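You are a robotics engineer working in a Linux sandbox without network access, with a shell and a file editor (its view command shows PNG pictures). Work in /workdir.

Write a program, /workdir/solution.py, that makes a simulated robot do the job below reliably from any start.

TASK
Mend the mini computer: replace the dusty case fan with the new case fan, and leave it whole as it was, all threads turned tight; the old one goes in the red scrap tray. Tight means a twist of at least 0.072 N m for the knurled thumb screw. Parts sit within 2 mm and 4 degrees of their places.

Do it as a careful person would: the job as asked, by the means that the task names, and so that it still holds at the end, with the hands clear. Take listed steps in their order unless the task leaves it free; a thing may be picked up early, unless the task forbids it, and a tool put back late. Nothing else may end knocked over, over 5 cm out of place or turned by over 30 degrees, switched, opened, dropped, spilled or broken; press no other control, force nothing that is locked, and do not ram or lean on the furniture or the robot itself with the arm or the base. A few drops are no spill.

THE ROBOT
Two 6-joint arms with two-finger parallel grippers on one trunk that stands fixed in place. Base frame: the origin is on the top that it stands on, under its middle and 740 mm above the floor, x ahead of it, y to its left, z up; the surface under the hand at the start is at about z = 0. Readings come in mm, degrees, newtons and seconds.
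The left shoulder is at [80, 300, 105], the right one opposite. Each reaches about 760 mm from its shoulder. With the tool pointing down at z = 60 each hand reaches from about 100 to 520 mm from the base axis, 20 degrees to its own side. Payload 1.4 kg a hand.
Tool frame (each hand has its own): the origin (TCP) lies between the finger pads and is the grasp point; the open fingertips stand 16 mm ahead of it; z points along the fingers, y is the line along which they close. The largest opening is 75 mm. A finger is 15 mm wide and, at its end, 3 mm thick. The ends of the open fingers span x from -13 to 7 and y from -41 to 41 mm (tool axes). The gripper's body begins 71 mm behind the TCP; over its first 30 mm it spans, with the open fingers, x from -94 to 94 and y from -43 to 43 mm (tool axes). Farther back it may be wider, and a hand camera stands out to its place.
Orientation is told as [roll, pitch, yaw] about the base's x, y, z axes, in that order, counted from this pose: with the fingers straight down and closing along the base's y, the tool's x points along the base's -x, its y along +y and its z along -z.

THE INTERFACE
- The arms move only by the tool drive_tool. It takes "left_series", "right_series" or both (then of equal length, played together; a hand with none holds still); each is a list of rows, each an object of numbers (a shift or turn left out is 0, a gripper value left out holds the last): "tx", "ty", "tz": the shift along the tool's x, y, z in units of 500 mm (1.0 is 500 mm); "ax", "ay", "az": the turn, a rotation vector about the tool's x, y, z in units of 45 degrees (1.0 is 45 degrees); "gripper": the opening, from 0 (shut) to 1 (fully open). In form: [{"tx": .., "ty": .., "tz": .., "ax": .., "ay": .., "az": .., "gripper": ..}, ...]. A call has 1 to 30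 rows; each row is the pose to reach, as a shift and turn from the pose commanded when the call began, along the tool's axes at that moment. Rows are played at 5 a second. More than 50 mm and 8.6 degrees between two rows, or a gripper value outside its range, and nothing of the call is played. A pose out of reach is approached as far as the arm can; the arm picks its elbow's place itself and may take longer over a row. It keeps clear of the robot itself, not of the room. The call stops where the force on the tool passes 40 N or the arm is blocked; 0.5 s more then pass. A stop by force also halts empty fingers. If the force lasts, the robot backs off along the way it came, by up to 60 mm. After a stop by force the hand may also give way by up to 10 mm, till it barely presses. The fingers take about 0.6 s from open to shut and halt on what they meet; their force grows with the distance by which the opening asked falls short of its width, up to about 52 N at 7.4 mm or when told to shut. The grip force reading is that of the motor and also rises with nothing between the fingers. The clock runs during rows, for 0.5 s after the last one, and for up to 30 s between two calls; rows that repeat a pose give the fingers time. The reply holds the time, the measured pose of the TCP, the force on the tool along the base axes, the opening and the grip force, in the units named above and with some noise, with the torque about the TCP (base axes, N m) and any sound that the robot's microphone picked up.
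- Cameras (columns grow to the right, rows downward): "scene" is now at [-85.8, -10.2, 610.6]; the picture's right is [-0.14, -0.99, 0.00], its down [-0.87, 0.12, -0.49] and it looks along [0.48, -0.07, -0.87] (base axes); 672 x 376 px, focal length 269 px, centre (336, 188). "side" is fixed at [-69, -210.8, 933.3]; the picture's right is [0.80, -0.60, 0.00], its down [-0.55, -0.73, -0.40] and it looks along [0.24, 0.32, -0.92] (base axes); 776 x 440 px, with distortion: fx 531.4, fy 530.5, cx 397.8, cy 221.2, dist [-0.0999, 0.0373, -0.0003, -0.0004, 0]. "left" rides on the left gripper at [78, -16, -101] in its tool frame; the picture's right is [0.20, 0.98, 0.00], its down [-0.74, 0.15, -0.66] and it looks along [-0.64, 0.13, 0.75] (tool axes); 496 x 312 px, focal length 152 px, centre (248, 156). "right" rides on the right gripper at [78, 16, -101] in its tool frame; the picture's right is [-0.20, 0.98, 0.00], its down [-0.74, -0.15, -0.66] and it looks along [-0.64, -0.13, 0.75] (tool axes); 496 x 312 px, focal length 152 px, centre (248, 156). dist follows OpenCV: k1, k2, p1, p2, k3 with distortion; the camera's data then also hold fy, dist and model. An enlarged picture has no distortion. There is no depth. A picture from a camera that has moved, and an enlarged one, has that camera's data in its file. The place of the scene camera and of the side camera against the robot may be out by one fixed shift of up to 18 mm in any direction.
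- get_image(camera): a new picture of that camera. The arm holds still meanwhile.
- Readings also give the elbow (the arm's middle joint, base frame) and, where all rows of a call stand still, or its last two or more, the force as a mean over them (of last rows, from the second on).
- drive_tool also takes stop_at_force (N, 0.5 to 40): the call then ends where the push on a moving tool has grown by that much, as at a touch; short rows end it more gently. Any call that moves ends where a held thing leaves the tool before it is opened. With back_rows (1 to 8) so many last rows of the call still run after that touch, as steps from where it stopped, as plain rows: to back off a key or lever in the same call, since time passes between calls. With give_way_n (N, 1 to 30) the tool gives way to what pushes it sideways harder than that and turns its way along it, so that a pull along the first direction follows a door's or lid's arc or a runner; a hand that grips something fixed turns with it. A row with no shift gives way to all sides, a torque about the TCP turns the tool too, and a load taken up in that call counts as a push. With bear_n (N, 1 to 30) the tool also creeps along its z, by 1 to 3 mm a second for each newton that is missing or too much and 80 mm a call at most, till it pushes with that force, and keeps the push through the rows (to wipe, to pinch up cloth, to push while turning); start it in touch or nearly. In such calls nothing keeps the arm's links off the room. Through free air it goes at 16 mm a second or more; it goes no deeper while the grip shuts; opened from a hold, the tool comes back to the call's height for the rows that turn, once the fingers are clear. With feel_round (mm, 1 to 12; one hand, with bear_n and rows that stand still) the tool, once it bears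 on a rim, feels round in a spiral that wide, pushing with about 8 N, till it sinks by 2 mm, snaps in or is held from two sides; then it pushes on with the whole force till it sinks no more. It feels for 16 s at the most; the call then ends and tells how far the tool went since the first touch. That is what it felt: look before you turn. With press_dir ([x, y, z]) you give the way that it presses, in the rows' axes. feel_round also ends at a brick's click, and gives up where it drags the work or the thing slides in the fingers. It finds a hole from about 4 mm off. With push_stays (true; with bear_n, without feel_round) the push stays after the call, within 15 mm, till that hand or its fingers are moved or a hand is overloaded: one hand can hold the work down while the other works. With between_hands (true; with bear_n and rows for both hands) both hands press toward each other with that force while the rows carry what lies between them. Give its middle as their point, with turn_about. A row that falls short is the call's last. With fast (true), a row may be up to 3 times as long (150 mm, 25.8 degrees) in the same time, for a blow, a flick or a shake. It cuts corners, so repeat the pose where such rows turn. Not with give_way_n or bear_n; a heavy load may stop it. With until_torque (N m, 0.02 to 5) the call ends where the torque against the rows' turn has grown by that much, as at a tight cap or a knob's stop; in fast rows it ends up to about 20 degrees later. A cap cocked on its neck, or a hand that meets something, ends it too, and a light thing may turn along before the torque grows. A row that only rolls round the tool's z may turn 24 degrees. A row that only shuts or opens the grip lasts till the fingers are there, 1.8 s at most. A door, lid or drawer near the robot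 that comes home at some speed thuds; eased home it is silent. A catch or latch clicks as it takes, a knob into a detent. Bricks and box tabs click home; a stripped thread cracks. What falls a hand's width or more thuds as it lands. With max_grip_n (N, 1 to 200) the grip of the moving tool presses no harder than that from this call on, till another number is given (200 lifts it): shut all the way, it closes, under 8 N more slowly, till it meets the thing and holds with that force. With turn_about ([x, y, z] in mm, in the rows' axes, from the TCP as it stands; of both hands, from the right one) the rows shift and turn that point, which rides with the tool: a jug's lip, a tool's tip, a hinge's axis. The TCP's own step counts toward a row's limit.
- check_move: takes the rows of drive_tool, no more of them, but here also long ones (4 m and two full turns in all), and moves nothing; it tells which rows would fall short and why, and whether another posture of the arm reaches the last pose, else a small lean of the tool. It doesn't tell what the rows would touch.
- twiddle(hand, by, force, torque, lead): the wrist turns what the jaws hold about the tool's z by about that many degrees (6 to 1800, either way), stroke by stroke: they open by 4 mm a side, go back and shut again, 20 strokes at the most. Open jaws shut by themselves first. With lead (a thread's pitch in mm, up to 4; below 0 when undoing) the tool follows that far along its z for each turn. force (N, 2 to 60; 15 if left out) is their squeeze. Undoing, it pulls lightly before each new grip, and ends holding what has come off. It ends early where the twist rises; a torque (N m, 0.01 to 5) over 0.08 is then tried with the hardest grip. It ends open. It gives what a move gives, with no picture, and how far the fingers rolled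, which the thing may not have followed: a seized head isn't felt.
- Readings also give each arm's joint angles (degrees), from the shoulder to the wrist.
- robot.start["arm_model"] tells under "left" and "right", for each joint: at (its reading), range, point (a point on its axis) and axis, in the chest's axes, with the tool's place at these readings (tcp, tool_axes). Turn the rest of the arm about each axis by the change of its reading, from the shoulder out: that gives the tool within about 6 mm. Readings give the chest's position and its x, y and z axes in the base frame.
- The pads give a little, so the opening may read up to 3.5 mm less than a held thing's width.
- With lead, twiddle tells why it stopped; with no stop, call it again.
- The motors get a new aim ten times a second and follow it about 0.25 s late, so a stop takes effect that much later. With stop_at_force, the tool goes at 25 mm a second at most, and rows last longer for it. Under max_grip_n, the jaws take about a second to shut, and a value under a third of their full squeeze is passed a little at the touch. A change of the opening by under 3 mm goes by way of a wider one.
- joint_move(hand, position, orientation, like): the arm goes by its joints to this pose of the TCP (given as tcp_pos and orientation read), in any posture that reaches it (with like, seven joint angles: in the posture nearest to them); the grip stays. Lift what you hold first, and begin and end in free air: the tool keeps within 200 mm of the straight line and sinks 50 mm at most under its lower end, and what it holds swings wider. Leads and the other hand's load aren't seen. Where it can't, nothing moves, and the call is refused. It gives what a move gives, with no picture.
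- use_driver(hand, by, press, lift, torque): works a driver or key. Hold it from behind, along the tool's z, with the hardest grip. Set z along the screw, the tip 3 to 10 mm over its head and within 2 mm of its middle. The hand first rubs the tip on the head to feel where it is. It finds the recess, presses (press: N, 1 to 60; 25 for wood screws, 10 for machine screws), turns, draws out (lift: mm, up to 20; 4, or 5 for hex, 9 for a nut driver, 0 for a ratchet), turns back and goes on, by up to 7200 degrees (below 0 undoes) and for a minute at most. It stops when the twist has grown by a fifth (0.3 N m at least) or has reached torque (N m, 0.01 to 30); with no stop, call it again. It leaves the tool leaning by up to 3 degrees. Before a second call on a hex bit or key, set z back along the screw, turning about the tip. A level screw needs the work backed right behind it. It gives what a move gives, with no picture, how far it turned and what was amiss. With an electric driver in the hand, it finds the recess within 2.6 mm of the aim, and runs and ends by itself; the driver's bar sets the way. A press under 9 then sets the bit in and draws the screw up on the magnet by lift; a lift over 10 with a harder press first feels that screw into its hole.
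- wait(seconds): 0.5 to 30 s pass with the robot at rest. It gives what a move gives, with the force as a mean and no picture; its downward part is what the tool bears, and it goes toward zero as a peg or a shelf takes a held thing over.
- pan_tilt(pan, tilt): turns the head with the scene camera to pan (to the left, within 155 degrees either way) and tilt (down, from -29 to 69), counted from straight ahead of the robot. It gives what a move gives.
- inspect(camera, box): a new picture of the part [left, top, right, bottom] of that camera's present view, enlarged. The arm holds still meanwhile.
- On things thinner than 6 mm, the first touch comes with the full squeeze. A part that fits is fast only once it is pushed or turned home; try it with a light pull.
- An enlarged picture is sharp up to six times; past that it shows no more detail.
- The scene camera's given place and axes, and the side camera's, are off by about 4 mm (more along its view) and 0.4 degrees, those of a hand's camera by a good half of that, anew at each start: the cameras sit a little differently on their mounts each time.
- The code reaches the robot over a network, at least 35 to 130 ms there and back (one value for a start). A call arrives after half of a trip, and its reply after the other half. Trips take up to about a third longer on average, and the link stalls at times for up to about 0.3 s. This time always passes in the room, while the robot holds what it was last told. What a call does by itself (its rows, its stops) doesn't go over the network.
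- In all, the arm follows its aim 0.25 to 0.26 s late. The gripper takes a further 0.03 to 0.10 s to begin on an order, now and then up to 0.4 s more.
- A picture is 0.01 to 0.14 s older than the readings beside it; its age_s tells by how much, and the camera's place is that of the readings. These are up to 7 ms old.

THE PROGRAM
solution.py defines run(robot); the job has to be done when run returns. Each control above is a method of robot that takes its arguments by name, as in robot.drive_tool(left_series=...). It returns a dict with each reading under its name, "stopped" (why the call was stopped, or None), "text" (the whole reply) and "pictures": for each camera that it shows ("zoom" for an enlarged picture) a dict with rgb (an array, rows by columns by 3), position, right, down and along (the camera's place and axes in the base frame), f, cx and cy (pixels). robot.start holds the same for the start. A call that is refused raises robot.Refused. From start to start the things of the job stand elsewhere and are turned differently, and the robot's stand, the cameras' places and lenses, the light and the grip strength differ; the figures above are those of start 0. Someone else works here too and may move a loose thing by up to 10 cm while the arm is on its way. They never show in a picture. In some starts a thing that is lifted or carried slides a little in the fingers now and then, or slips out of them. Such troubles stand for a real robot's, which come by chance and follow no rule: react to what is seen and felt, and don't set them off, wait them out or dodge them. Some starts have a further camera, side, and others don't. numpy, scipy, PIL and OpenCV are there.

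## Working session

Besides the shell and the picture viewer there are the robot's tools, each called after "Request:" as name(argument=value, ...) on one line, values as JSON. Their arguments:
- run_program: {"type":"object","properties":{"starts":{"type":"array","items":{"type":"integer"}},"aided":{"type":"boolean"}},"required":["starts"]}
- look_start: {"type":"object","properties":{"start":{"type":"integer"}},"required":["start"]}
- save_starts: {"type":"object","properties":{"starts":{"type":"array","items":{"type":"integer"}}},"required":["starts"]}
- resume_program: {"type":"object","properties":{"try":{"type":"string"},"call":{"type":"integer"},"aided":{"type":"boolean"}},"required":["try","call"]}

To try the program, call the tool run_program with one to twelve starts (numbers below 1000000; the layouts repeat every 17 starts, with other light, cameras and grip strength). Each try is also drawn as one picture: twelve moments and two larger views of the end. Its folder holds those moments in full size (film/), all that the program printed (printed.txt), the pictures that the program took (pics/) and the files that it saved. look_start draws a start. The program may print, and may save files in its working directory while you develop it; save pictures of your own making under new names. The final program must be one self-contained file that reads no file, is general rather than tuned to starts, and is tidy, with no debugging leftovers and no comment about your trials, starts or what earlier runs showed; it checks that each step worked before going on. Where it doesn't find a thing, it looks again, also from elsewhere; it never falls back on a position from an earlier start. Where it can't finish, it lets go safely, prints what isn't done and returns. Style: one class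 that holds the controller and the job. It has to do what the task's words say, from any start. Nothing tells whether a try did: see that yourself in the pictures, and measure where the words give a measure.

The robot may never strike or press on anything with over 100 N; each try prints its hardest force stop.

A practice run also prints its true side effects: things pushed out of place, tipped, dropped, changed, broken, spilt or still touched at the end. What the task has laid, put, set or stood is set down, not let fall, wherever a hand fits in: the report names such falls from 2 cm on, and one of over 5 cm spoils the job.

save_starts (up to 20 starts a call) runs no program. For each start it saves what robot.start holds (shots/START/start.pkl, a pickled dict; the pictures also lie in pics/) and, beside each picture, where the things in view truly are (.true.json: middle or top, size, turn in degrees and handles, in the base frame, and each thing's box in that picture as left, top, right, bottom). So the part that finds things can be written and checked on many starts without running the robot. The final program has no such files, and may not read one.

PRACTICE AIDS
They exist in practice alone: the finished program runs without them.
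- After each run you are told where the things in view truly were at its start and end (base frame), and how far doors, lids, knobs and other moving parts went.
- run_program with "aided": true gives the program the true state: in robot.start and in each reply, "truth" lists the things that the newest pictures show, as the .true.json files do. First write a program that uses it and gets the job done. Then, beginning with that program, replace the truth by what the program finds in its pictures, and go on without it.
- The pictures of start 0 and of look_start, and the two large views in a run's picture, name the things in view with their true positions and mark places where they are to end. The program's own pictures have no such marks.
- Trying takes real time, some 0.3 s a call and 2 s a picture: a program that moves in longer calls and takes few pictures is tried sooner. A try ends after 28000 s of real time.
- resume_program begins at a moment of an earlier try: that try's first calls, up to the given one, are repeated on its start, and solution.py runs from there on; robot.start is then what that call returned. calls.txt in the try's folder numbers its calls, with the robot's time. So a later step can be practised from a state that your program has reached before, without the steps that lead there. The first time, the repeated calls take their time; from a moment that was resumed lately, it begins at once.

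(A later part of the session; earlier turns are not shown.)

```bash
cd /workdir && ls && wc -l src/*.py && cat src/e_job.py
```

```text
L
R
bias.py
bias2.py
build.py
cal.py
camstat.py
cp.pkl
dev
dq.pkl
e1.py
ed.py
err.pkl
final_037.py
kin.py
lg
lib.py
mont.py
mp.py
mp2.py
pics
reg.py
runs
shots
show.py
smoke.py
solution.py
src
src_021
src_032
src_034
src_036
src_037
src_041
start0
summ.py
t1.py
t10.py
t11.py
t12.py
t13.py
t14.py
t15.py
t16.py
t17.py
t18.py
t19.py
t2.py
t20.py
t3.py
t4.py
t5.py
t6.py
t7.py
t8.py
t9.py
tsearch.py
vw.py
  123 src/a_geom.py
  141 src/b_models.py
  148 src/c_vis.py
  114 src/d_arm.py
  798 src/e_job.py
 1324 total
# ---------------------------------------------------------------- the job

FAIR, LIKELY, SURE = 0.6, 0.7, 0.8    # shares of a model's edges found in the picture
CELL = 4.0                     # size of a square of the table's map
TABLE = np.dstack([*np.mgrid[-120:600:CELL, -680:680:CELL], np.zeros((180, 340))])
LEVEL = [frame((0, 0, z)) for z in (0, 26, 52)]    # the ways in which a thing may lie
ASLANT = [frame((0, 0, 35), axes=rotation(turn)) for turn in ((28, 0, 0), (-28, 0, 0), (0, 28, 0), (0, -28, 0))]
SLOTS = {"left": slice(0, 6), "right": slice(6, 12), "scene": slice(12, 18), "case": slice(18, 21)}


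def lookup(heights, points):
    i, j = np.rint((points[:, :2] - TABLE[0, 0, :2]) / CELL).astype(int).T
    return heights[np.clip(i, 0, TABLE.shape[0] - 1), np.clip(j, 0, TABLE.shape[1] - 1)]


def under(item, margin, pose=None):
    """The squares of the map that a thing covers."""
    local = apply(inv(levelled(item.pose if pose is None else pose, 0)), TABLE)
    return (abs(local) < item.size / 2 + margin)[..., :2].all(axis=2)


class FanSwap:
    """Steers the arms by sight and does the job. A step that fails raises RuntimeError."""

    def __init__(self, robot):
        self.robot = robot
        self.now = dict(robot.start)
        self.arms = {side: make_arm(robot.start, side) for side in ("left", "right")}
        self.lenses = {name: make_view(robot.start["pictures"][name]) for name in ("left", "right", "scene")}
        self.case, self.lid, self.screw, self.tray = make_case(), make_lid(), make_screw(), make_tray()
        self.bridge, self.duct, self.old_fan, self.new_fan = make_bridge(), make_duct(), make_old_fan(), make_new_fan()
        self.top = self.lid        # what shows where the computer is: its lid or its open case
        self.heights = self.tops = TABLE[..., 2]    # maps of the table, with the case hollow and with it full
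        self.tried = []            # the holds tried in this step
        # A Kalman filter over the arms' joint errors, the scene camera's error and the case's x, y and yaw.
        self.state = np.zeros(21)
        self.doubt = np.diag(np.square([1.8, 1.5, 1.5, 2, 2.5, 2.5] * 2 + [10, 10, 10, 0.4, 0.4, 0.4, 999, 999, 999.0]))

    # ------------------------------------------------------------ moving

    def tool(self, arm):
        """Where the hand truly is, as far as known."""
        return chain(arm, arm.links + self.state[SLOTS[arm.side]])[0]

    def opening(self, arm):
        return self.now[arm.side + "_opening"]

    def push(self, arm):
        return self.now[arm.side + "_force"][2]

    def aims_for(self, arm, poses):
        """The commands for these true poses, each joint led by its friction and play; the last joints and lead."""
        errors, slack = self.state[SLOTS[arm.side]], FRICTION + PLAY
        joints, lead, aims = arm.links, arm.lead, []
        for pose in poses:
            wanted = solve(arm, pose, joints + errors, arm.limits[BEND, 1] - 3 + errors[BEND]) - errors
            joints, lead = wanted, np.clip(lead + 4 * (wanted - joints), -slack, slack)
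            aims.append(chain(arm, joints + lead)[0])
        return aims, joints, lead

    def play(self, arm, rows, **options):
        self.now.update(self.robot.drive_tool(**{arm.side + "_series": rows}, **options))
        motors = solve(arm, read_pose(self.now, arm.side), read_joints(self.now, arm.side))
        arm.links = np.clip(arm.links, motors - PLAY, motors + PLAY)

    def drive(self, arm, poses, settle=4, **options):
        """Take the hand through the poses; tells why it was stopped, if it was."""
        aims, arm.due, arm.lead = self.aims_for(arm, poses)
        aims = filled([arm.aim] + aims, 48, 8.4) + aims[-1:] * settle
        for first in range(0, len(aims), 30):
            self.play(arm, rows_for(arm.aim, aims[first:first + 30]), **options)
            arm.aim = aims[first:first + 30][-1]
            if self.now["stopped"] or "out of reach" in self.now["text"]:
                arm.aim, arm.lead = read_pose(self.now, arm.side), np.zeros(6)
                return self.now["stopped"] or "out of reach"
        return None

    def fly(self, arm, poses, heed=0.4):
        """Move through free air; part of what the hand misses is taken into account from now on."""
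        stopped = self.drive(arm, poses)
        miss = gap(chain(arm, arm.due)[0], chain(arm, arm.links)[0])
        if not stopped:
            arm.aim = moved(arm.aim, miss if norm(miss) > 6 else miss * heed)
        if stopped or norm(miss) > 20:
            raise RuntimeError(f"the {arm.side} arm did not arrive: {stopped or 'it fell short'}")

    def glide(self, arm, goal):
        self.fly(arm, straight(self.tool(arm), goal, 12))

    def feel(self, arm, goal):
        """Move up or down in short, slow stages; tells whether something held the hand back."""
        poses = straight(self.tool(arm), goal, 2)
        for first in range(0, len(poses), 3):
            stage, lag = poses[first:first + 3], 3.2 if first else 5
            stopped = self.drive(arm, stage, 1, stop_at_force=22)
            if stopped or abs(self.push(arm)) > 9 or self.tool(arm)[2, 3] > max(stage[-1][2, 3], goal[2, 3]) + lag:
                return True
        return False

    def nudge(self, arm, shift):
        """Shift the command a little, with each joint's lead left as it is: the steadiest way to creep on."""
        rows, arm.aim = rows_for(arm.aim, [frame(shift) @ arm.aim] * 2), frame(shift) @ arm.aim
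        self.play(arm, rows)

    def way(self, arm, start, goal, item=None, in_hand=None):
        """The hand's way to the goal or to above it. A carried item keeps low, just clear of what is under it."""
        poses, points = across_table(arm, start, goal), np.vstack(finger_hulls(60))
        lowest, end = max(start[2, 3], goal[2, 3], HOVER), [at_height(goal, max(goal[2, 3], HOVER))]
        if item:
            points = np.vstack([points, apply(in_hand, footprint(item))])
            lowest, end = 40 + inv(in_hand)[2, 3], []
        levels = np.array([(lookup(self.tops, apply(pose, points)) + 12 - apply(pose, points)[:, 2]).max()
                           for pose in poses])
        rows_apart = abs(np.arange(len(poses))[:, None] - np.arange(len(poses)))
        levels = (levels - 12 * np.maximum(rows_apart - 2, 0)).max(axis=1)
        return [at_height(pose, max(level, lowest)) for pose, level in zip(poses, levels)] + end

    def travel(self, arm, goal):
        way = self.way(arm, self.tool(arm), goal, arm.held, arm.in_hand)
        self.fly(arm, filled([self.tool(arm), way[0]] + way, 24, 7.5))

    def can_move(self, arm, poses):
        poses = self.way(arm, self.tool(arm), poses[0])[::8] + poses
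        aims, joints, _ = self.aims_for(arm, poses[:29] + poses[-1:])
        if norm(gap(chain(arm, joints + self.state[SLOTS[arm.side]])[0], poses[-1])) > 2:
            return False
        return "fall short" not in self.robot.check_move(**{arm.side + "_series": rows_for(arm.aim, aims)})["text"]

    def rest(self, arm):
        """Swing the arm out to its side, out of the scene camera's view of the table."""
        goal = around(arm, 330, 92 * arm.outward, ALOFT)
        if norm(gap(self.tool(arm), goal)) > 30:
            self.travel(arm, goal)

    def open_to(self, arm, opening):
        self.play(arm, [{"gripper": min(opening / 75, 1.0)}] * 2)

    def pinch(self, arm, item, force):
        self.play(arm, [{"gripper": 0.0}] * 2, max_grip_n=force)
        return self.grips(arm, item)

    def grips(self, arm, item):
        return abs(self.opening(arm) - item.width) < 3.5

    # ------------------------------------------------------------ seeing

    def view(self, camera, points=None):
        """A new picture, enlarged about the points; `slopes` tell how the filter's errors move its `pivot`."""
        lens, arm, errors = self.lenses[camera], self.arms.get(camera), self.state[SLOTS[camera]]
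        if arm:
            pivot, slopes = chain(arm, arm.links + errors)
            pose, hulls = pivot @ arm.mount, [apply(pivot, hull) for hull in finger_hulls(self.opening(arm), 1)]
        else:
            pose = pivot = moved(lens.pose, errors)
            slopes, hulls = np.eye(6), []
        size = np.array(lens.hidden.shape[::-1], float)
        low, high = np.zeros(2), size
        if points is not None:
            pixels = np.clip(project(SimpleNamespace(**{**vars(lens), "pose": pose}), points), 0, size)
            low, high = pixels.min(axis=0), pixels.max(axis=0)
        half = size / 2 * np.clip(((high - low) / size).max(), 1 / 6, 1)
        middle = np.clip((low + high) / 2, half, size - half)
        reply = self.robot.inspect(camera=camera, box=np.r_[middle - half, middle + half].tolist())
        view = behind(make_view(reply["pictures"]["zoom"], pose), hulls)
        view.camera, view.pivot, view.slopes = camera, pivot[:3, 3], slopes
        return view

    def learn(self, view, fit):
        """Feed a sight of the computer to the filter, and correct the view and the fit by what it has learnt."""
        own, (x, y, yaw) = SLOTS[view.camera], self.state[SLOTS["case"]]
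        miss = gap(fit.pose, frame((x, y, 0), yaw) @ self.top.seat)
        slopes = np.zeros((6, len(self.state)))
        slopes[:, own] = view.slopes
        slopes[:3] += np.radians(np.cross(slopes[3:].T, fit.pose[:3, 3] - view.pivot)).T
        slopes[[0, 1, 5], SLOTS["case"]] = -np.eye(3)
        noise = fit.doubt + np.diag(np.square([0.6, 0.6, 0.6, 0.3, 0.3, 0.2])) * (1 + min(norm(miss) / 12, 2) ** 2)
        self.loosen(view.camera, 0.03 if view.camera in self.arms else 0)
        for slid in (0.05, 3, 100):
            doubt = self.doubt + np.diag([0] * 18 + [slid ** 2] * 3)
            spread = slopes @ doubt @ slopes.T + noise
            if miss @ np.linalg.solve(spread, miss) < 40:
                gain = doubt @ slopes.T @ inv(spread)
                self.state, self.doubt = self.state + gain @ miss, doubt - gain @ spread @ gain.T
                step = view.slopes @ (gain @ miss)[own]
                view.pose, fit.pose = moved(view.pose, step, view.pivot), moved(fit.pose, step, view.pivot)
                return
        self.loosen(view.camera, 0.3)

    def loosen(self, slot, amount):
        """Tell the filter that these values may have changed by about so much."""
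        self.doubt[SLOTS[slot], SLOTS[slot]] += amount ** 2 * np.eye(len(self.state[SLOTS[slot]]))

    def clear_sight(self, camera, item, pose, margin):
        """A view of a thing at this pose, with what stands in its way marked."""
        arm, view = self.arms.get(camera), self.view(camera, hull_of(item, pose, margin))
        if arm and arm.held and arm.held is not item:
            view = behind(view, [hull_of(arm.held, self.tool(arm) @ arm.in_hand)])
        for box in (self.case, self.tray):
            if box.pose is not None and item is not box and item is not self.lid:
                view = behind(view, walls_between(box, view.pose[:3, 3], pose[:3, 3]))
        return view

    def sight(self, camera, item, leeways):
        """Fit a thing near where it was last seen, with growing leeway; gives the view, or None if it isn't there."""
        guess = levelled(item.pose, item.pose[2, 3]) if item is self.top or item is self.tray else item.pose
        sights = []
        for leeway in leeways:
            view = self.clear_sight(camera, item, guess, 6 + 6 * leeway)
            sights.append((find(view, item, guess, *leeway * np.array([6, 2, 2.5, 1.2])), view))
            if sights[-1][0].share > SURE:
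                break
        fit, view = max(sights, key=lambda sight: sight[0].share)
        if fit.share < FAIR:
            return None
        if item is self.top:
            self.learn(view, fit)
            self.case.pose = fit.pose @ inv(item.seat)
        item.pose = fit.pose
        return view

    def look(self, camera, item, leeways=(1, 3)):
        view = self.sight(camera, item, leeways)
        if not view:
            raise RuntimeError(f"the {item.name} is not where it was")
        return view

    def outlooks(self):
        """Wide views of the table: the scene camera's first, then the hands' from several places."""
        yield self.view("scene")
        for arm in self.arms.values():
            for direction in (30, -20, -60):
                self.travel(arm, aloft(arm, direction))
                yield self.view(arm.side)
            self.rest(arm)

    def candidates(self, outlook, item):
        """Fits of a thing in one patch of the table after another, outward from where it was; each with its view."""
        rivals = [other for other in (self.case, self.old_fan, self.new_fan)
                  if other is not item and other.size[0] == item.size[0]]
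        middle = (250, 0) if item.pose is None else item.pose[:2, 3]
        fallen = item.pose is not None and bool(item.grips)
        for shift in sorted(np.mgrid[-200:201:200, -400:401:200].reshape(2, -1).T, key=norm):
            patch = frame((*(middle + shift), 0))
            if in_sight(outlook, project(outlook, apply(patch, corners_of(-60, 60, -60, 60, 0, 0)))).any():
                view = self.view(outlook.camera, hull_of(item, patch, 130))
                lies = LEVEL + ASLANT if fallen and not shift.any() else LEVEL
                rough = max((find(view, item, patch @ lie, 110, 180, 6, 6) for lie in lies), key=lambda fit: fit.share)
                view = self.clear_sight(outlook.camera, item, rough.pose, 25)
                fit, *others = [find(view, each, rough.pose, 20, 10, 12, 10) for each in [item] + rivals]
                possible = -25 < fit.pose[2, 3] < 85 and tilt_of(fit.pose) < (60 if fallen else 12)
                if possible and all(fit.share > other.share for other in others):
                    yield fit, view

    def search(self, item):
        for outlook in self.outlooks():
            best = LIKELY
            for fit, view in self.candidates(outlook, item):
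                if fit.share > best:
                    best, item.pose = fit.share, self.oriented(view, fit.pose) if item is self.lid else fit.pose
                if best > SURE:
                    break
            if best > LIKELY:
                return self.clear_view()
        raise RuntimeError(f"the {item.name} cannot be found")

    def locate(self, item):
        """Find a thing with the scene camera, wherever it has got to."""
        if item.pose is None or not self.sight("scene", item, (1.5, 4)):
< truncated lines 334-546 >
...:
            self.look(arm.side, self.case)

    def push_home(self, arm, shift):
        """Lower the held thing the last way into its seat; tells whether it got there."""
        self.feel(arm, self.over_seat(arm, -3) @ shift)
        self.loosen("case", 1)
        self.see_both(arm)
        return self.seated(arm.held, 2 + arm.held.entry / 5)

    def insert(self, arm):
        """Line the held thing up just above its pins and lower it; where it catches, lift it and try a little aside."""
        item = arm.held
        self.see_both(arm)
        self.glide(arm, self.over_seat(arm, item.entry + 8))
        for aside in ((0, 0), (0.8, 0), (-0.8, 0), (0, 0.7), (0, -0.7), (1.4, 0), (-1.4, 0)):
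            shift = frame((*aside, 0))
            for tolerance in np.arange(0.5, 1.2, 0.07):
                self.see_both(arm)
                goal = self.over_seat(arm, item.entry + 3) @ shift
                if norm(gap(self.tool(arm), goal) * (1, 1, 0.2, 0.3, 0.3, 1)) < tolerance:
                    break
                self.glide(arm, goal)
            if self.push_home(arm, shift):
                return self.let_go(arm)
            self.feel(arm, self.over_seat(arm, item.entry + 3))
        raise RuntimeError(f"the {item.name} does not go into its seat")

    def hanging_screw(self, arm):
        """Where the thumb screw should be that rides in the held lid."""
        return self.tool(arm) @ arm.in_hand @ inv(self.lid.seat) @ raised(self.screw.seat, LOOSE)

    def offset(self, camera, item, pose, hulls=()):
        """How far beside this pose a camera sees a thing at the screw's corner; not a number if it doesn't see it."""
        view = behind(self.view(camera, hull_of(self.screw, raised(self.case.pose @ self.screw.seat, 8), 25)), hulls)
        fit = find(view, item, pose, 8, 0, 0.01, 0.01)
        return gap(pose, fit.pose)[:3] * (1 if fit.share > 0.45 else np.nan)

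    def steer_screw(self, arm, aside):
        """Lower the lid bit by bit with the screw over its hole; tells whether the screw went in or was pushed up."""
        hanging = self.offset(arm.side, self.screw, self.hanging_screw(arm))
        for _ in range(20):
            screw = self.hanging_screw(arm)
            reckoned = gap(self.case.pose @ self.screw.seat, screw)[:3]
            x, y, z = reckoned + self.offset("scene", self.screw, screw) - aside
            pushed = self.offset(arm.side, self.screw, screw) - hanging
            if not (norm(pushed) < 1.5 and (z > 8 or np.hypot(x, y) < 2)):
                return False
            if z < 5:
                break
            self.nudge(arm, (-0.5 * x, -0.5 * y, -1.2))
        self.case.pose[:2, 3] += (reckoned + hanging + pushed)[:2]    # the hole is where the screw stands now
        return True

    def close_lid(self, arm):
        """Put the lid on. The screw in it has to meet its hole within a millimetre, or it would topple out."""
        for _ in range(6):
            self.glide(arm, self.over_seat(arm, 55))
            self.see_held(arm)
            aside = self.offset("scene", self.case, self.case.pose, hulls=[hull_of(self.lid, self.lid.pose)])
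            if np.isnan(aside).any():
                raise RuntimeError("the thumb screw's hole is not where it was")
            for height in (22, 15):
                self.glide(arm, self.over_seat(arm, height))
                self.see_held(arm)
            if self.steer_screw(arm, aside) and self.push_home(arm, frame()):
                return self.let_go(arm)
            self.feel(arm, self.over_seat(arm, 12))
        raise RuntimeError("the lid does not go on")

    def back_off(self):
        """Set down on a free place what a hand still holds, and take the hands up."""
        for arm in self.arms.values():
            item = arm.held
            if item:
                item.pose = self.tool(arm) @ arm.in_hand
                arm.held = item if self.pinch(arm, item, 25) else None
            if arm.held:
                self.travel(arm, self.tool(arm))
                plan = self.plan(item, [(0, arm, inv(arm.in_hand))], self.free_places(item))
                if not plan:
                    raise RuntimeError(f"there is no free place for the {item.name}")
                self.travel(arm, plan.goal @ plan.grip)
                self.lower(arm, plan.goal)
            elif self.tool(arm)[2, 3] < HOVER - 4:
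                self.open_to(arm, self.opening(arm) + 6)
                self.glide(arm, at_height(self.tool(arm), HOVER))

    # ------------------------------------------------------------ the steps

    def find_part(self, item):
        self.survey()
        self.sight("scene", self.tray, (1.5, 4))
        if item.pose is None:
            item.pose = self.case.pose @ item.seat
        if item is not self.lid:
            self.locate(item)
        self.map_table(item)

    def fetch(self, item, plan):
        """Pick the item up and carry it to above its goal; gives the arm and the goal."""
        if not plan:
            raise RuntimeError(f"no hand can take the {item.name} to its place")
        self.pick(plan.arm, item, plan.grip)
        self.travel(plan.arm, plan.goal @ inv(plan.arm.in_hand))
        return plan.arm, plan.goal

    def set_aside(self, item):
        self.find_part(item)
        self.set_down(*self.fetch(item, self.plan(item, self.holds(item), self.free_places(item))))

    def in_tray(self, item):
        return norm(apply(inv(self.tray.pose), item.pose[:3, 3])) < 35 and tilt_of(item.pose) < 8

    def scrap(self, item):
        self.clear_view()
        self.locate(self.tray)
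        self.find_part(item)
        arm, goal = self.fetch(item, self.plan(item, self.holds(item), alike(item, levelled(self.tray.pose, FLOOR))))
        self.look(arm.side, self.tray, (2, 5))
        self.set_down(arm, nearest(alike(item, self.tray.pose @ frame((0, 0, FLOOR))), goal))
        if not self.in_tray(item):
            raise RuntimeError(f"the {item.name} is not in the tray")

    def nearer_places(self, item):
        """Free places from which the item has less far to go and to turn into its seat."""
        seat = self.seat_of(item)
        rest = abs(gap(item.pose, seat)).sum() - 40
        return [place for place in self.free_places(item) if abs(gap(place, seat)).sum() < rest]

    def fit_part(self, item, plan):
        arm = plan.arm
        if item is self.lid:    # once held, it will hide the case from the hand's camera
            self.travel(arm, plan.goal @ plan.grip)
            self.look(arm.side, self.case, (2, 5))
            self.fetch(item, plan)
            self.close_lid(arm)
        else:
            self.fetch(item, plan)
            self.insert(arm)
            self.look(arm.side, self.case)
        self.look(arm.side, item)

    def build_in(self, item):
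        """Put the item in its seat; from an awkward spot it goes to a free place first, to be taken upright there."""
        for _ in range(4):
            self.find_part(item)
            if not self.seated(item):
                holds = list(self.holds(item))
                plan = self.plan(item, holds, alike(item, self.case.pose @ item.seat))
                if plan and tilt_of(plan.grip) < 1 and not self.covered():
                    self.fit_part(item, plan)
                else:
                    plan = self.plan(item, holds, self.nearer_places(item))
                    self.set_down(*self.fetch(item, plan or self.plan(item, holds, self.free_places(item))))
            if self.seated(item):
                self.top = self.lid if item is self.lid else self.case
                return
        raise RuntimeError(f"the {item.name} does not sit in its place")

    def screw_rise(self):
        """How far the thumb screw stands above its tight place, by the scene camera."""
        self.survey()
        view = self.look("scene", self.lid)
        seat = self.case.pose @ self.screw.seat
        fit = max((refine(view, seat, self.screw.looks[0], (0.01, 1, 9, 0.01, 0.01, 0.01), (6, 5, 5), raised(seat, z))
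                   for z in range(0, 12, 2)), key=lambda fit: fit.hits)
        if fit.share < FAIR:
            raise RuntimeError("the thumb screw is not in its hole")
        return fit.pose[2, 3] - seat[2, 3]

    def over_screw(self, arm, rise, roll):
        """The hand's pose on the screw's head, rolled from the middle of the wrist's range."""
        hand = raised(self.case.pose @ self.screw.seat @ self.screw.grips[0], rise)
        return moved(hand, np.r_[0, 0, 0, self.case.pose[:3, 2] * (bearing(arm, hand[:3, 3])[1] + roll - yaw_of(hand))])

    def grip_screw(self, arm, rise, roll, force):
        here = self.tool(arm)
        if norm(gap(here, self.over_screw(arm, rise, 0))[:3]) > 10:
            self.open_to(arm, 30)
            self.travel(arm, self.over_screw(arm, rise, roll))
            self.look(arm.side, self.lid)
            self.glide(arm, self.over_screw(arm, rise + 15, roll))
            if self.feel(arm, self.over_screw(arm, rise, roll)):
                raise RuntimeError("the fingers do not get round the thumb screw")
        else:
            start = wrapped(yaw_of(here) - bearing(arm, here[:3, 3])[1])
            rolls = np.linspace(start, roll, int(abs(roll - start) / 7.5) + 2)
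            self.fly(arm, [self.over_screw(arm, rise, each) for each in rolls[1:]])
        self.loosen("case", 2)
        self.look(arm.side, self.lid)
        for tolerance in (1, 1, 1.2, 1.4, 1.6):
            if norm(gap(self.tool(arm), self.over_screw(arm, rise, roll))[:3] * (1, 1, 0.5)) > tolerance:
                self.fly(arm, [self.over_screw(arm, rise, roll)], heed=(0.4, 0.4, 0, 0.4, 0.4, 0.4))
        if not self.pinch(arm, self.screw, force):
            raise RuntimeError("the fingers did not get the thumb screw")

    def turn_screw(self, arm, first, last, **options):
        """Take the screw from one rise to another by half turns; each also undoes the drag of those before it.

        The hand keeps low, for a screw at the top of its thread is easily lifted out of its hole.
        """
        sense, home = np.sign(last - first), self.over_screw(arm, 0, 0)
        for rise in np.arange(first, last, sense * PITCH / 2).clip(0, THREAD):
            self.grip_screw(arm, rise, -90 * sense, 30)
            sunk = frame((0, 0, min(gap(self.over_screw(arm, rise, 0), self.tool(arm))[2], 0)))
            shift = np.r_[np.clip(0.4 * gap(self.over_screw(arm, 0, 0), home)[:2], -3, 3), 0 if sense > 0 else -1.2]
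            stroke = [frame(part * shift) @ sunk @ self.over_screw(arm, rise, (180 * part - 90) * sense)
                      for part in np.linspace(0, 1, 27)[1:]]
            stopped = self.drive(arm, stroke, 0, **options)
            self.open_to(arm, 27)
            if stopped:
                break

    def twist(self, arm, start):
        """Roll the hand on from this angle step by step; gives the mean twist that it meets toward the end."""
        twists = []
        for roll in start - 6 * np.arange(1, 9):
            self.drive(arm, [self.over_screw(arm, 0, roll)], 0)
            twists.append(self.now[arm.side + "_wrist_torque"][2])
        return np.mean(twists[3:])

    def screw_arm(self):
        return min(self.arms.values(), key=lambda arm: abs(bearing(arm, self.over_screw(arm, 0, 0)[:3, 3])[0] - 280))

    def undo_screw(self):
        """Turn the screw out by its whole thread, and on till it has been seen twice at the top of it."""
        self.survey()
        rises = [0]
        for _ in range(4):
            self.turn_screw(self.screw_arm(), np.clip(rises[-1], 0, THREAD - 1), THREAD)
            rises.append(self.screw_rise())
            if min(rises[-2:]) > THREAD - 0.8:
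                return
        raise RuntimeError("the thumb screw does not come up")

    def take_off_lid(self):
        if self.tried and self.top is self.lid:    # the screw may still hold it
            self.undo_screw()
        self.set_aside(self.lid)

    def tighten_screw(self):
        """Run the screw down, turn on till the fingers slip, and weigh that twist against the empty hand's."""
        rise = max(self.screw_rise(), 0)
        arm = self.screw_arm()
        self.turn_screw(arm, rise, -1.5, until_torque=0.12)
        for force in (30, 40, 50):
            self.grip_screw(arm, 0, 48, force)
            twist = self.twist(arm, 48)
            self.open_to(arm, 27)
            twist -= self.twist(arm, 0)
            if twist > TIGHT:
                break
        else:
            raise RuntimeError("the thumb screw is not tight yet")
        if self.screw_rise() > 1.6:
            self.undo_screw()
            raise RuntimeError("the thumb screw jammed before it was down")
        print(f"The thumb screw bears {twist:.2f} N m.")

    def finish(self):
        self.survey()
        self.locate(self.tray)
        self.locate(self.old_fan)
        if not self.in_tray(self.old_fan):
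            self.scrap(self.old_fan)
            self.clear_view()

    def persist(self, step, *items):
        """Try a step till it has worked, each time with empty hands; tells whether it did."""
        self.tried = []
        for _ in range(8):
            try:
                self.back_off()
                step(*items)
                return True
            except (RuntimeError, self.robot.Refused) as trouble:
                print(f"Trouble: {trouble}.")
        return False

    def give_up(self):
        """Where no free place was to be had, put what is held on whatever lies under it."""
        for arm in self.arms.values():
            if arm.held:
                self.feel(arm, at_height(self.tool(arm), 10))
                self.let_go(arm)

    def get_ready(self):
        for arm in self.arms.values():
            self.wake(arm)
        self.survey()
        self.locate(self.tray)
        self.locate(self.new_fan)
        for arm in self.arms.values():
            self.calibrate(arm)

    def steps(self):
        parts = self.new_fan, self.duct, self.bridge, self.lid
        return [("find the things", self.get_ready),
                ("undo the thumb screw", self.undo_screw),
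                ("take off the lid", self.take_off_lid),
                *((f"take out the {item.name}", self.set_aside, item) for item in (self.bridge, self.duct)),
                ("put the dusty fan in the scrap tray", self.scrap, self.old_fan),
                *((f"fit the {item.name}", self.build_in, item) for item in parts),
                ("tighten the thumb screw", self.tighten_screw),
                ("look the work over", self.finish)]

    def run(self):
        steps = self.steps()
        while steps and self.persist(*steps[0][1:]):
            steps.pop(0)
        if steps and not self.persist(self.clear_view):
            self.give_up()
        print("Not done: " + "; ".join(step[0] for step in steps) + "." if steps else "Done.")


def run(robot):
    FanSwap(robot).run()
```

```bash
cd /workdir && cat src/a_geom.py src/d_arm.py
```

```text
"""Replace the case fan of the mini computer.

The thumb screw is undone and rides in its hole while the lid is set aside. The drive bridge and the
air duct follow, the dusty fan goes to the scrap tray, and everything is built up again over the new fan.
The arm's readings are only a first guess: every grasp and every fit is steered by matching edge models
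of the things to the hand camera's pictures. Lengths are in mm, angles in degrees, poses are 4 x 4 matrices.
"""
from types import SimpleNamespace

import cv2
import numpy as np
from numpy.linalg import inv, norm


# ---------------------------------------------------------------- poses

def rotation(vector):
    return cv2.Rodrigues(np.radians(np.asarray(vector, float)))[0]


def frame(position=(0, 0, 0), yaw=0.0, axes=None):
    pose = np.eye(4)
    pose[:3, :3] = rotation((0, 0, yaw)) if axes is None else axes
    pose[:3, 3] = position
    return pose


def squared(axes):
    """The rotation matrix nearest to rounded axes."""
    u, _, vt = np.linalg.svd(np.asarray(axes, float))
    return u @ vt


def apply(pose, points):
    return np.asarray(points, float) @ pose[:3, :3].T + pose[:3, 3]


def moved(pose, step, pivot=None):
    """The pose shifted by step[:3] and turned by the rotation vector step[3:] about the pivot (base axes)."""
    pivot = pose[:3, 3] if pivot is None else pivot
    turn = rotation(step[3:])
    return frame(pivot + step[:3] - turn @ pivot, axes=turn) @ pose


def gap(pose, goal):
    """The step that moved() needs to bring the pose to the goal."""
    turn = cv2.Rodrigues(goal[:3, :3] @ pose[:3, :3].T)[0].ravel()
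    return np.r_[goal[:3, 3] - pose[:3, 3], np.degrees(turn)]


def raised(pose, height):
    return frame((0, 0, height)) @ pose


def at_height(pose, z):
    return raised(pose, z - pose[2, 3])


def yaw_of(pose):
    """Heading of a thing, or of a hand, from its y axis."""
    return np.degrees(np.arctan2(-pose[0, 1], pose[1, 1]))


def tilt_of(pose):
    return np.degrees(np.arccos(min(1.0, abs(pose[2, 2]))))


def levelled(pose, z):
    return frame((pose[0, 3], pose[1, 3], z), yaw_of(pose))


def wrapped(angle, period=360.0):
    return (angle + period / 2) % period - period / 2


DOWN = frame(axes=np.diag([-1.0, 1.0, -1.0]))


def hand_pose(position, yaw):
    return frame(position, yaw) @ DOWN


# ---------------------------------------------------------------- edge models
# An edge point is a row of 12 numbers: its place, the direction along the edge (seen from above, the
# face lies to the left), the colour weights that are higher on the face than beside it, and a direction
# from which the camera has to look for the edge to show (zeros: from anywhere).

def edge(start, end, tint, facing=(0, 0, 0), step=2.0):
    start, end = np.array(start, float), np.array(end, float)
    length = norm(end - start)
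    count = max(2, int(length / step))
    places = start + np.outer((np.arange(count) + 0.5) / count, end - start)
    return np.c_[places, np.tile(np.r_[(end - start) / length, np.divide(tint, norm(tint)), facing], (count, 1))]


def outline(x0, x1, y0, y1, z, tint, side=0, trim=1.5, step=2.0):
    """A level rectangle; side 1 keeps the edges on the camera's side only, side -1 the others."""
    corners = np.array([(x0, y0, z), (x1, y0, z), (x1, y1, z), (x0, y1, z)], float)
    edges = []
    for start, end in zip(corners, np.roll(corners, -1, axis=0)):
        along = (end - start) / norm(end - start)
        outward = np.array([along[1], -along[0], 0])
        edges.append(edge(start + trim * along, end - trim * along, tint, side * outward, step))
    return np.vstack(edges)


def slab(x0, x1, y0, y1, z0, z1, tint, step=2.0):
    """The silhouette of a flat box."""
    return np.vstack([outline(x0, x1, y0, y1, z1, tint, -1, step=step),
                      outline(x0, x1, y0, y1, z0, tint, 1, step=step)])


def circle(x, y, z, radius, tint, count):
    angles = (np.arange(count) + 0.5) * 2 * np.pi / count
    cos, sin = np.cos(angles), np.sin(angles)
    return np.c_[x + radius * cos, y + radius * sin, np.full(count, z), -sin, cos,
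                 np.tile(np.r_[0, np.divide(tint, norm(tint)), 0, 0, 0], (count, 1))]


def corners_of(x0, x1, y0, y1, z0, z1):
    return np.array([(x, y, z) for x in (x0, x1) for y in (y0, y1) for z in (z0, z1)], float)


# ---------------------------------------------------------------- the arms

JOINTS = [0, 1, 3, 4, 5, 6]    # the readings list one joint that these arms lack
FRICTION = np.array([0.06, 0.2, 0.11, 0.3, 0.44, 0.47])    # how far each motor stays behind its aim
PLAY = np.array([0.14, 0.06, 0.02, 0.06, 0.08, 0.05])      # how far each link stays behind its motor
BEND = 3                       # the joint that bends the wrist down
WRIST = (-44, 0, -131)         # the last joint in the tool frame
HOVER, ALOFT = 106.0, 185.0    # heights of the TCP: just over the computer, and over all that stands about


def read_pose(readings, side):
    roll, pitch, yaw = readings[side + "_orientation"]
    axes = rotation((0, 0, yaw)) @ rotation((0, pitch, 0)) @ rotation((roll, 0, 0))
    return frame(readings[side + "_tcp_pos"], axes=axes) @ DOWN


def read_joints(readings, side):
    return np.array(readings[side + "_joint angles"], float)[JOINTS]


def make_arm(start, side):
    model = start["arm_model"][side]
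    zero, limits, points, axes = (np.array(model[key], float)[JOINTS] for key in ("at", "range", "point", "axis"))
    chest = frame(start["chest position"], axes=squared(np.transpose(start["chest axes"])))
    return SimpleNamespace(side=side, outward=1 if side == "left" else -1, zero=zero, limits=limits, points=points,
                           axes=axes / norm(axes, axis=1, keepdims=True), chest=chest, base=apply(chest, points[0]),
                           tool=frame(model["tcp"], axes=squared(np.transpose(model["tool_axes"]))),
                           aim=read_pose(start, side), links=read_joints(start, side), lead=np.zeros(6),
                           mount=inv(read_pose(start, side)) @ make_view(start["pictures"][side]).pose,
                           due=None, held=None, in_hand=None)


def chain(arm, joints):
    """The tool's pose at these joint angles, and how one degree of each joint shifts and turns it."""
    pose, points, axes = arm.chest, [], []
    for point, axis, angle in zip(arm.points, arm.axes, joints - arm.zero):
        points.append(apply(pose, point))
        axes.append(pose[:3, :3] @ axis)
        turn = rotation(axis * angle)
        pose = pose @ frame(point - turn @ point, axes=turn)
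    pose = pose @ arm.tool
    return pose, np.c_[np.radians(np.cross(axes, pose[:3, 3] - points)), axes].T


def solve(arm, goal, joints, most=np.inf):
    """The joint angles, near the given ones, for the goal. Past the `most` that the wrist bends, the hand leans."""
    weights = np.diag([1, 1, 1, 0.01, 0.01, 0.01])
    for _ in range(25):
        pose, slopes = chain(arm, joints)
        give = inv(slopes.T @ weights @ slopes + 1e-5 * np.eye(6))
        change = give @ slopes.T @ weights @ gap(pose, goal)
        change -= give[BEND] / give[BEND, BEND] * max(joints[BEND] + change[BEND] - most, 0)
        joints = joints + change / max(1.0, abs(change).max() / 25)
        if abs(change).max() < 0.05:
            break
    return joints


def bearing(arm, point):
    """Distance and direction of a point from the arm's base."""
    x, y = point[:2] - arm.base[:2]
    return np.hypot(x, y), np.degrees(np.arctan2(y, x))


def around(arm, reach, direction, z, roll=0.0):
    """A hand pose told from the arm's base."""
    return hand_pose(apply(frame((*arm.base[:2], z), direction), (reach, 0, 0)), direction + roll)


def aloft(arm, direction, roll=0.0):
    """A hand pose above all that stands on the table; the angles count toward the arm's own side."""
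    return around(arm, 235, direction * arm.outward, ALOFT, roll * arm.outward)


def strain(arm, pose):
    """Near 0 where the arm works at ease, past 1 toward the ends of its range and close to the trunk."""
    reach, direction = bearing(arm, apply(pose, WRIST))
    roll = wrapped(yaw_of(pose) - direction)
    return sum(part ** 6 for part in ((reach - 320) / 120, roll / 100, direction / 115, 125 / norm(pose[:2, 3])))


def straight(start, goal, step, turn=6.0):
    way = gap(start, goal)
    count = int(max(norm(way[:3]) / step, norm(way[3:]) / turn)) + 1
    return [moved(start, way * (k + 1) / count) for k in range(count)]


def filled(poses, step, turn):
    """The way through these poses, from the first on, in steps no longer than these."""
    return [pose for start, goal in zip(poses, poses[1:]) for pose in straight(start, goal, step, turn)]


def across_table(arm, start, goal):
    """The hand's track on the table: straight, but it keeps off the arm's own base and turns as the wrist can."""
    (near, first), (far, last) = bearing(arm, start[:3, 3]), bearing(arm, goal[:3, 3])
    rolls = wrapped(yaw_of(start) - first), wrapped(yaw_of(goal) - last)
    count = int(max(norm(gap(start, goal)[:3]) / 18, abs(last - first) / 5, abs(rolls[1] - rolls[0]) / 6)) + 2
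    line = np.array([bearing(arm, point) for point in np.linspace(start[:3, 3], goal[:3, 3], count)])
    reaches = np.maximum(line[:, 0], np.minimum(np.linspace(near, far, count), 230))
    track = [around(arm, reach, direction, 0, roll)
             for reach, direction, roll in zip(reaches, np.linspace(first, last, count), np.linspace(*rolls, count))]
    leans = [gap(np.eye(4), inv(track[k]) @ at_height(pose, 0)) for k, pose in ((0, start), (-1, goal))]
    return [upright @ moved(np.eye(4), lean) for upright, lean in zip(track, np.linspace(*leans, count))]


def rows_for(start, aims):
    rows, turn = [], np.zeros(3)
    for aim in aims:
        step = gap(np.eye(4), inv(start) @ aim)
        turn = step[3:] * (1 - 360 / norm(step[3:]) if norm(step[3:] - turn) > 180 else 1)
        rows.append(dict(zip(("tx", "ty", "tz", "ax", "ay", "az"), np.r_[step[:3] / 500, turn / 45].tolist())))
    return rows
```

```bash
cd /workdir && sed -n 268,490p src/e_job.py
```

```text
        if item.pose is None or not self.sight("scene", item, (1.5, 4)):
            self.search(item)
            if item is self.top:
                self.state[SLOTS["case"]] = *item.pose[:2, 3], yaw_of(item.pose)
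                self.loosen("case", 100)
                self.look("scene", item)

    def oriented(self, view, lid_pose):
        """The lid's outline is square: the thumb screw tells which corner is which."""
        turned = [lid_pose @ frame(yaw=yaw) for yaw in (0, 90, 180, 270)]
        head = apply(inv(self.lid.seat) @ raised(self.screw.seat, 14), footprint(self.screw, 0))
        pixels = project(view, [apply(pose, head) for pose in turned]).astype(np.float32)
        return turned[cv2.remap(view.smooth, pixels, None, cv2.INTER_LINEAR).std(axis=(1, 2)).argmax()]

    def clear_view(self):
        for arm in self.arms.values():
            self.rest(arm)

    def covered(self):
        return norm(gap(self.case.pose, self.lid.pose)[:2]) < 140

    def survey(self):
        self.clear_view()
        self.locate(self.lid)
        if not self.covered():
            self.locate(self.case)

    def map_table(self, item=None):
        """How high things may stand on the table, the item left out: what shows against the bare mat is free."""
        view = self.view("scene")
        colours = np.log(view.smooth)
        pixels = project(view, TABLE[45:120:5, 60:-60:5])
        samples = np.array([colours[int(v), int(u)] for u, v in pixels[in_sight(view, pixels)]])
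        colours -= samples[(norm(samples[:, None] - samples, axis=2) < 0.05).sum(axis=1).argmax()]
        shade = colours.mean(axis=2)
        bare = (norm(colours - shade[..., None], axis=2) < 0.045) & (abs(shade) < 0.25)
        if item:
            computer = behind(view, [hull_of(self.case, self.case.pose)]).hidden
            bare |= behind(view, [hull_of(item, item.pose, 6)]).hidden > computer
        view.hidden = cv2.morphologyEx(np.uint8(~bare), cv2.MORPH_CLOSE, np.ones((3, 3)))
        covered = [~in_sight(view, project(view, TABLE + (0, 0, z))) for z in range(0, 140, 10)]
        heights = 10.0 * np.logical_and.accumulate(covered).sum(axis=0)
        beyond = TABLE[..., 0] - self.case.pose[0, 3] - 80
        backdrop = cv2.blur(np.float32((heights > 100) & (beyond > 0)), (15, 15)) > 0.6
        backdrop = (cv2.dilate(np.uint8(backdrop), np.ones((13, 13))) > 0) & (beyond > 0)
        heights[backdrop] = 1.6 * beyond[backdrop]    # the leaflet behind the computer leans back
        heights[under(self.case, 45) & (heights > 60)] = 60
        for box, floor in ((self.case, 15), (self.tray, FLOOR)):
            heights[under(box, 7)] = box.size[2]
            heights[under(box, -9)] = floor
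        heights[under(self.duct, -8, self.case.pose @ self.duct.seat)] = 27    # the heat sink
        self.heights = heights
        self.tops = np.where(under(self.case, 0), self.case.size[2], heights)

    # ------------------------------------------------------------ getting ready

    def wake(self, arm):
        """Lift the hand clear, and find from its own fingers how its camera truly sits."""
        self.glide(arm, at_height(self.tool(arm), ALOFT))
        self.open_to(arm, 75)
        edges, spread, brightest = finger_edges(self.opening(arm)), (3, 3, 3, 0.01, 0.01, 0.01), 0
        for direction, roll in ((-20, 0), (-45, -40), (-45, -70), (0, 40), (40, 0), (70, 40)):
            self.travel(arm, aloft(arm, direction, roll))
            view = self.view(arm.side, apply(self.tool(arm), corners_of(-35, 12, -58, 58, -25, 20)))
            view.smooth = brightest = np.maximum(brightest, view.smooth)
            view.pose, view.hidden = arm.mount, 0 * view.hidden
            fit = max((refine(view, frame(), edges, spread, (14, 10, 7, 5, 3, 2, 2), frame((x, y, 0)))
                       for x in (-3, 0, 3) for y in (-3, 0, 3)), key=lambda fit: fit.hits)
            if fit.share > SURE:
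                break
        if fit.share < FAIR:
            raise RuntimeError(f"the {arm.side} camera does not show its fingers")
        arm.mount = inv(fit.pose) @ arm.mount
        self.rest(arm)

    def calibrate(self, arm):
        """Look at the computer from several sides, so that the filter learns the arm's errors."""
        reach, direction = bearing(arm, self.case.pose[:3, 3])
        reach, sights = min(reach - 20, 350), 0
        for back, z, roll in ((20, 130, 0), (0, 115, -75), (0, 115, 75), (80, 150, 0), (0, 115, 35), (0, 115, -35)):
            self.travel(arm, around(arm, reach - back, direction + roll / 15, z, roll))
            sights += bool(self.sight(arm.side, self.top, (2 if sights else 5, 7)))
            if sights == 4:
                break
        self.rest(arm)
        if sights < 3:
            raise RuntimeError(f"the {arm.side} camera does not show the computer")

    # ------------------------------------------------------------ choosing grasps and places

    def crowding(self, item, hand):
        """How badly the open fingers, and far less the gripper above them, would meet other things."""
        depths = []
        for hull in finger_hulls(item.width + 12):
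            points = apply(hand, np.linspace(hull[:4], hull[4:], 12).reshape(-1, 3))
            depths.append(np.clip(lookup(self.heights, points) - np.maximum(points[:, 2], 5), 0, 20).max())
        return 0.15 * depths[0] + 0.7 * max(depths[1:])

    def holds(self, item):
        """The ways in which a hand can take the item, with their cost; those already tried cost more."""
        for arm in self.arms.values():
            for grip in item.grips:
                hand = item.pose @ grip
                cost = strain(arm, hand) + self.crowding(item, hand) + tilt_of(grip) / 5
                cost += 3 * sum(arm is one and grip is other for one, other in self.tried)
                if cost < 35 and self.can_move(arm, [raised(hand, -6)]):
                    yield cost, arm, grip

    def plan(self, item, holds, goals):
        """The arm, grip and goal with which the item is moved most easily, or None."""
        options = [(cost + strain(arm, goal @ grip) + norm(gap(item.pose, goal)) / 300, arm, grip, goal)
                   for cost, arm, grip in holds for goal in goals]
        least, best = 45, None
        for cost, arm, grip, goal in sorted(options, key=lambda option: option[0]):
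            if cost < least and cost + self.crowding(item, goal @ grip) < least:
                way = self.way(arm, item.pose @ grip, goal @ grip, item, inv(grip))
                cost += self.crowding(item, goal @ grip) + max(0, *(pose[2, 3] - HOVER for pose in way)) / 20
                if cost < least and self.can_move(arm, way[::2] + [raised(goal @ grip, -12)]):
                    least, best = cost - 0.1, SimpleNamespace(arm=arm, grip=grip, goal=goal)
        return best

    def free_places(self, item):
        """Poses on the bare table with room all round."""
        places = []
        for yaw in (0, 90):
            room = (abs(rotation((0, 0, yaw)) @ item.size)[:2] + (36 if item is self.lid else 50)) / CELL
            taken = cv2.dilate(self.heights, np.ones(room.astype(int) | 1), borderValue=1)
            for point in TABLE[::4, ::4][taken[::4, ::4] == 0]:
                places += [frame(point, yaw), frame(point, yaw + 180)]
        return places

    # ------------------------------------------------------------ handling the parts

    def see_held(self, arm):
        """Measure how the thing lies in the fingers now; gives how far it has swung between them."""
        item, before = arm.held, arm.in_hand
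        item.pose = self.tool(arm) @ before
        if not self.grips(arm, item):
            raise RuntimeError(f"the {item.name} has slipped out of the fingers")
        self.look(arm.side, item, (1, 3, 8))
        arm.in_hand = inv(self.tool(arm)) @ item.pose
        return abs(gap(before, arm.in_hand)[4])

    def pick(self, arm, item, grip):
        """Line the hand up by sight, grip the thing and draw it gently off its pins."""
        self.tried.append((arm, grip))
        self.open_to(arm, item.width + 11)
        self.travel(arm, item.pose @ grip)
        self.look(arm.side, item, (2, 5))
        for _ in range(5):
            self.glide(arm, item.pose @ raised(grip, 14))
            self.look(arm.side, item)
            if norm(gap(self.tool(arm), item.pose @ raised(grip, 14)) * (1, 1, 1, 0.5, 0.5, 1)) < 2:
                break
        self.feel(arm, item.pose @ grip)
        if norm(gap(self.tool(arm), item.pose @ grip)) > 4.5 or not self.pinch(arm, item, 25):
            raise RuntimeError(f"the fingers did not get the {item.name}")
        arm.held, arm.in_hand, taken_at = item, inv(self.tool(arm)) @ item.pose, self.tool(arm)
        self.loosen("case", 2)
        top, self.top = self.top, self.case
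        if self.feel(arm, raised(taken_at, item.entry + 3.5)) or self.see_held(arm) > 3 and item is top:
            self.feel(arm, taken_at)
            self.let_go(arm)
            self.top = top
            raise RuntimeError(f"the {item.name} does not come up freely")

    def let_go(self, arm):
        """Ease off, open and rise."""
        item, arm.held = arm.held, None
        for _ in range(4):
            self.drive(arm, [raised(self.tool(arm), 0.3 + np.clip(self.push(arm) - 8, 0, 12) / 6)])
            if self.push(arm) < 7:
                break
        item.pose = self.tool(arm) @ arm.in_hand
        self.open_to(arm, item.width + 9)
        self.loosen("case", 2)
        self.glide(arm, at_height(self.tool(arm), min(self.tool(arm)[2, 3] + 50, HOVER)))

    def lower(self, arm, goal):
        """Lower the held thing, level, till it rests on what is below, and let it go."""
        self.feel(arm, raised(goal, -12) @ inv(arm.in_hand))
        if (self.tool(arm) @ arm.in_hand)[2, 3] > goal[2, 3] + 9:
            for heights in (self.heights, self.tops):
                heights[under(arm.held, 30, goal)] += 30
            raise RuntimeError(f"something is in the way under the {arm.held.name}")
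        self.let_go(arm)

    def set_down(self, arm, goal):
        item = arm.held
        self.glide(arm, raised(goal, 30) @ inv(arm.in_hand))
        self.see_held(arm)
        self.lower(arm, goal)
        self.look(arm.side, item)

    def seat_of(self, item):
        return nearest(alike(item, self.case.pose @ item.seat), item.pose)

    def misfit(self, item):
        """How far the item's corners are beside its seat, and how far above or below it."""
        corners = footprint(item, 0)
        offsets = apply(inv(self.seat_of(item)) @ item.pose, corners) - corners
        return norm(offsets[:, :2], axis=1).max(), abs(offsets[:, 2]).max()

    def seated(self, item, high=3.2):
        aside, above = self.misfit(item)
        return aside < 2.5 and above < high

    def over_seat(self, arm, height):
        return raised(self.seat_of(arm.held), height) @ inv(arm.in_hand)

    def see_both(self, arm):
        """Measure the held thing and the case, which the lid would hide."""
        self.see_held(arm)
        if arm.held is not self.lid:
            self.look(arm.side, self.case)

    def push_home(self, arm, shift):
        """Lower the held thing the last way into its seat; tells whether it got there."""
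        self.feel(arm, self.over_seat(arm, -3) @ shift)
        self.loosen("case", 1)
        self.see_both(arm)
        return self.seated(arm.held, 2 + arm.held.entry / 5)
```

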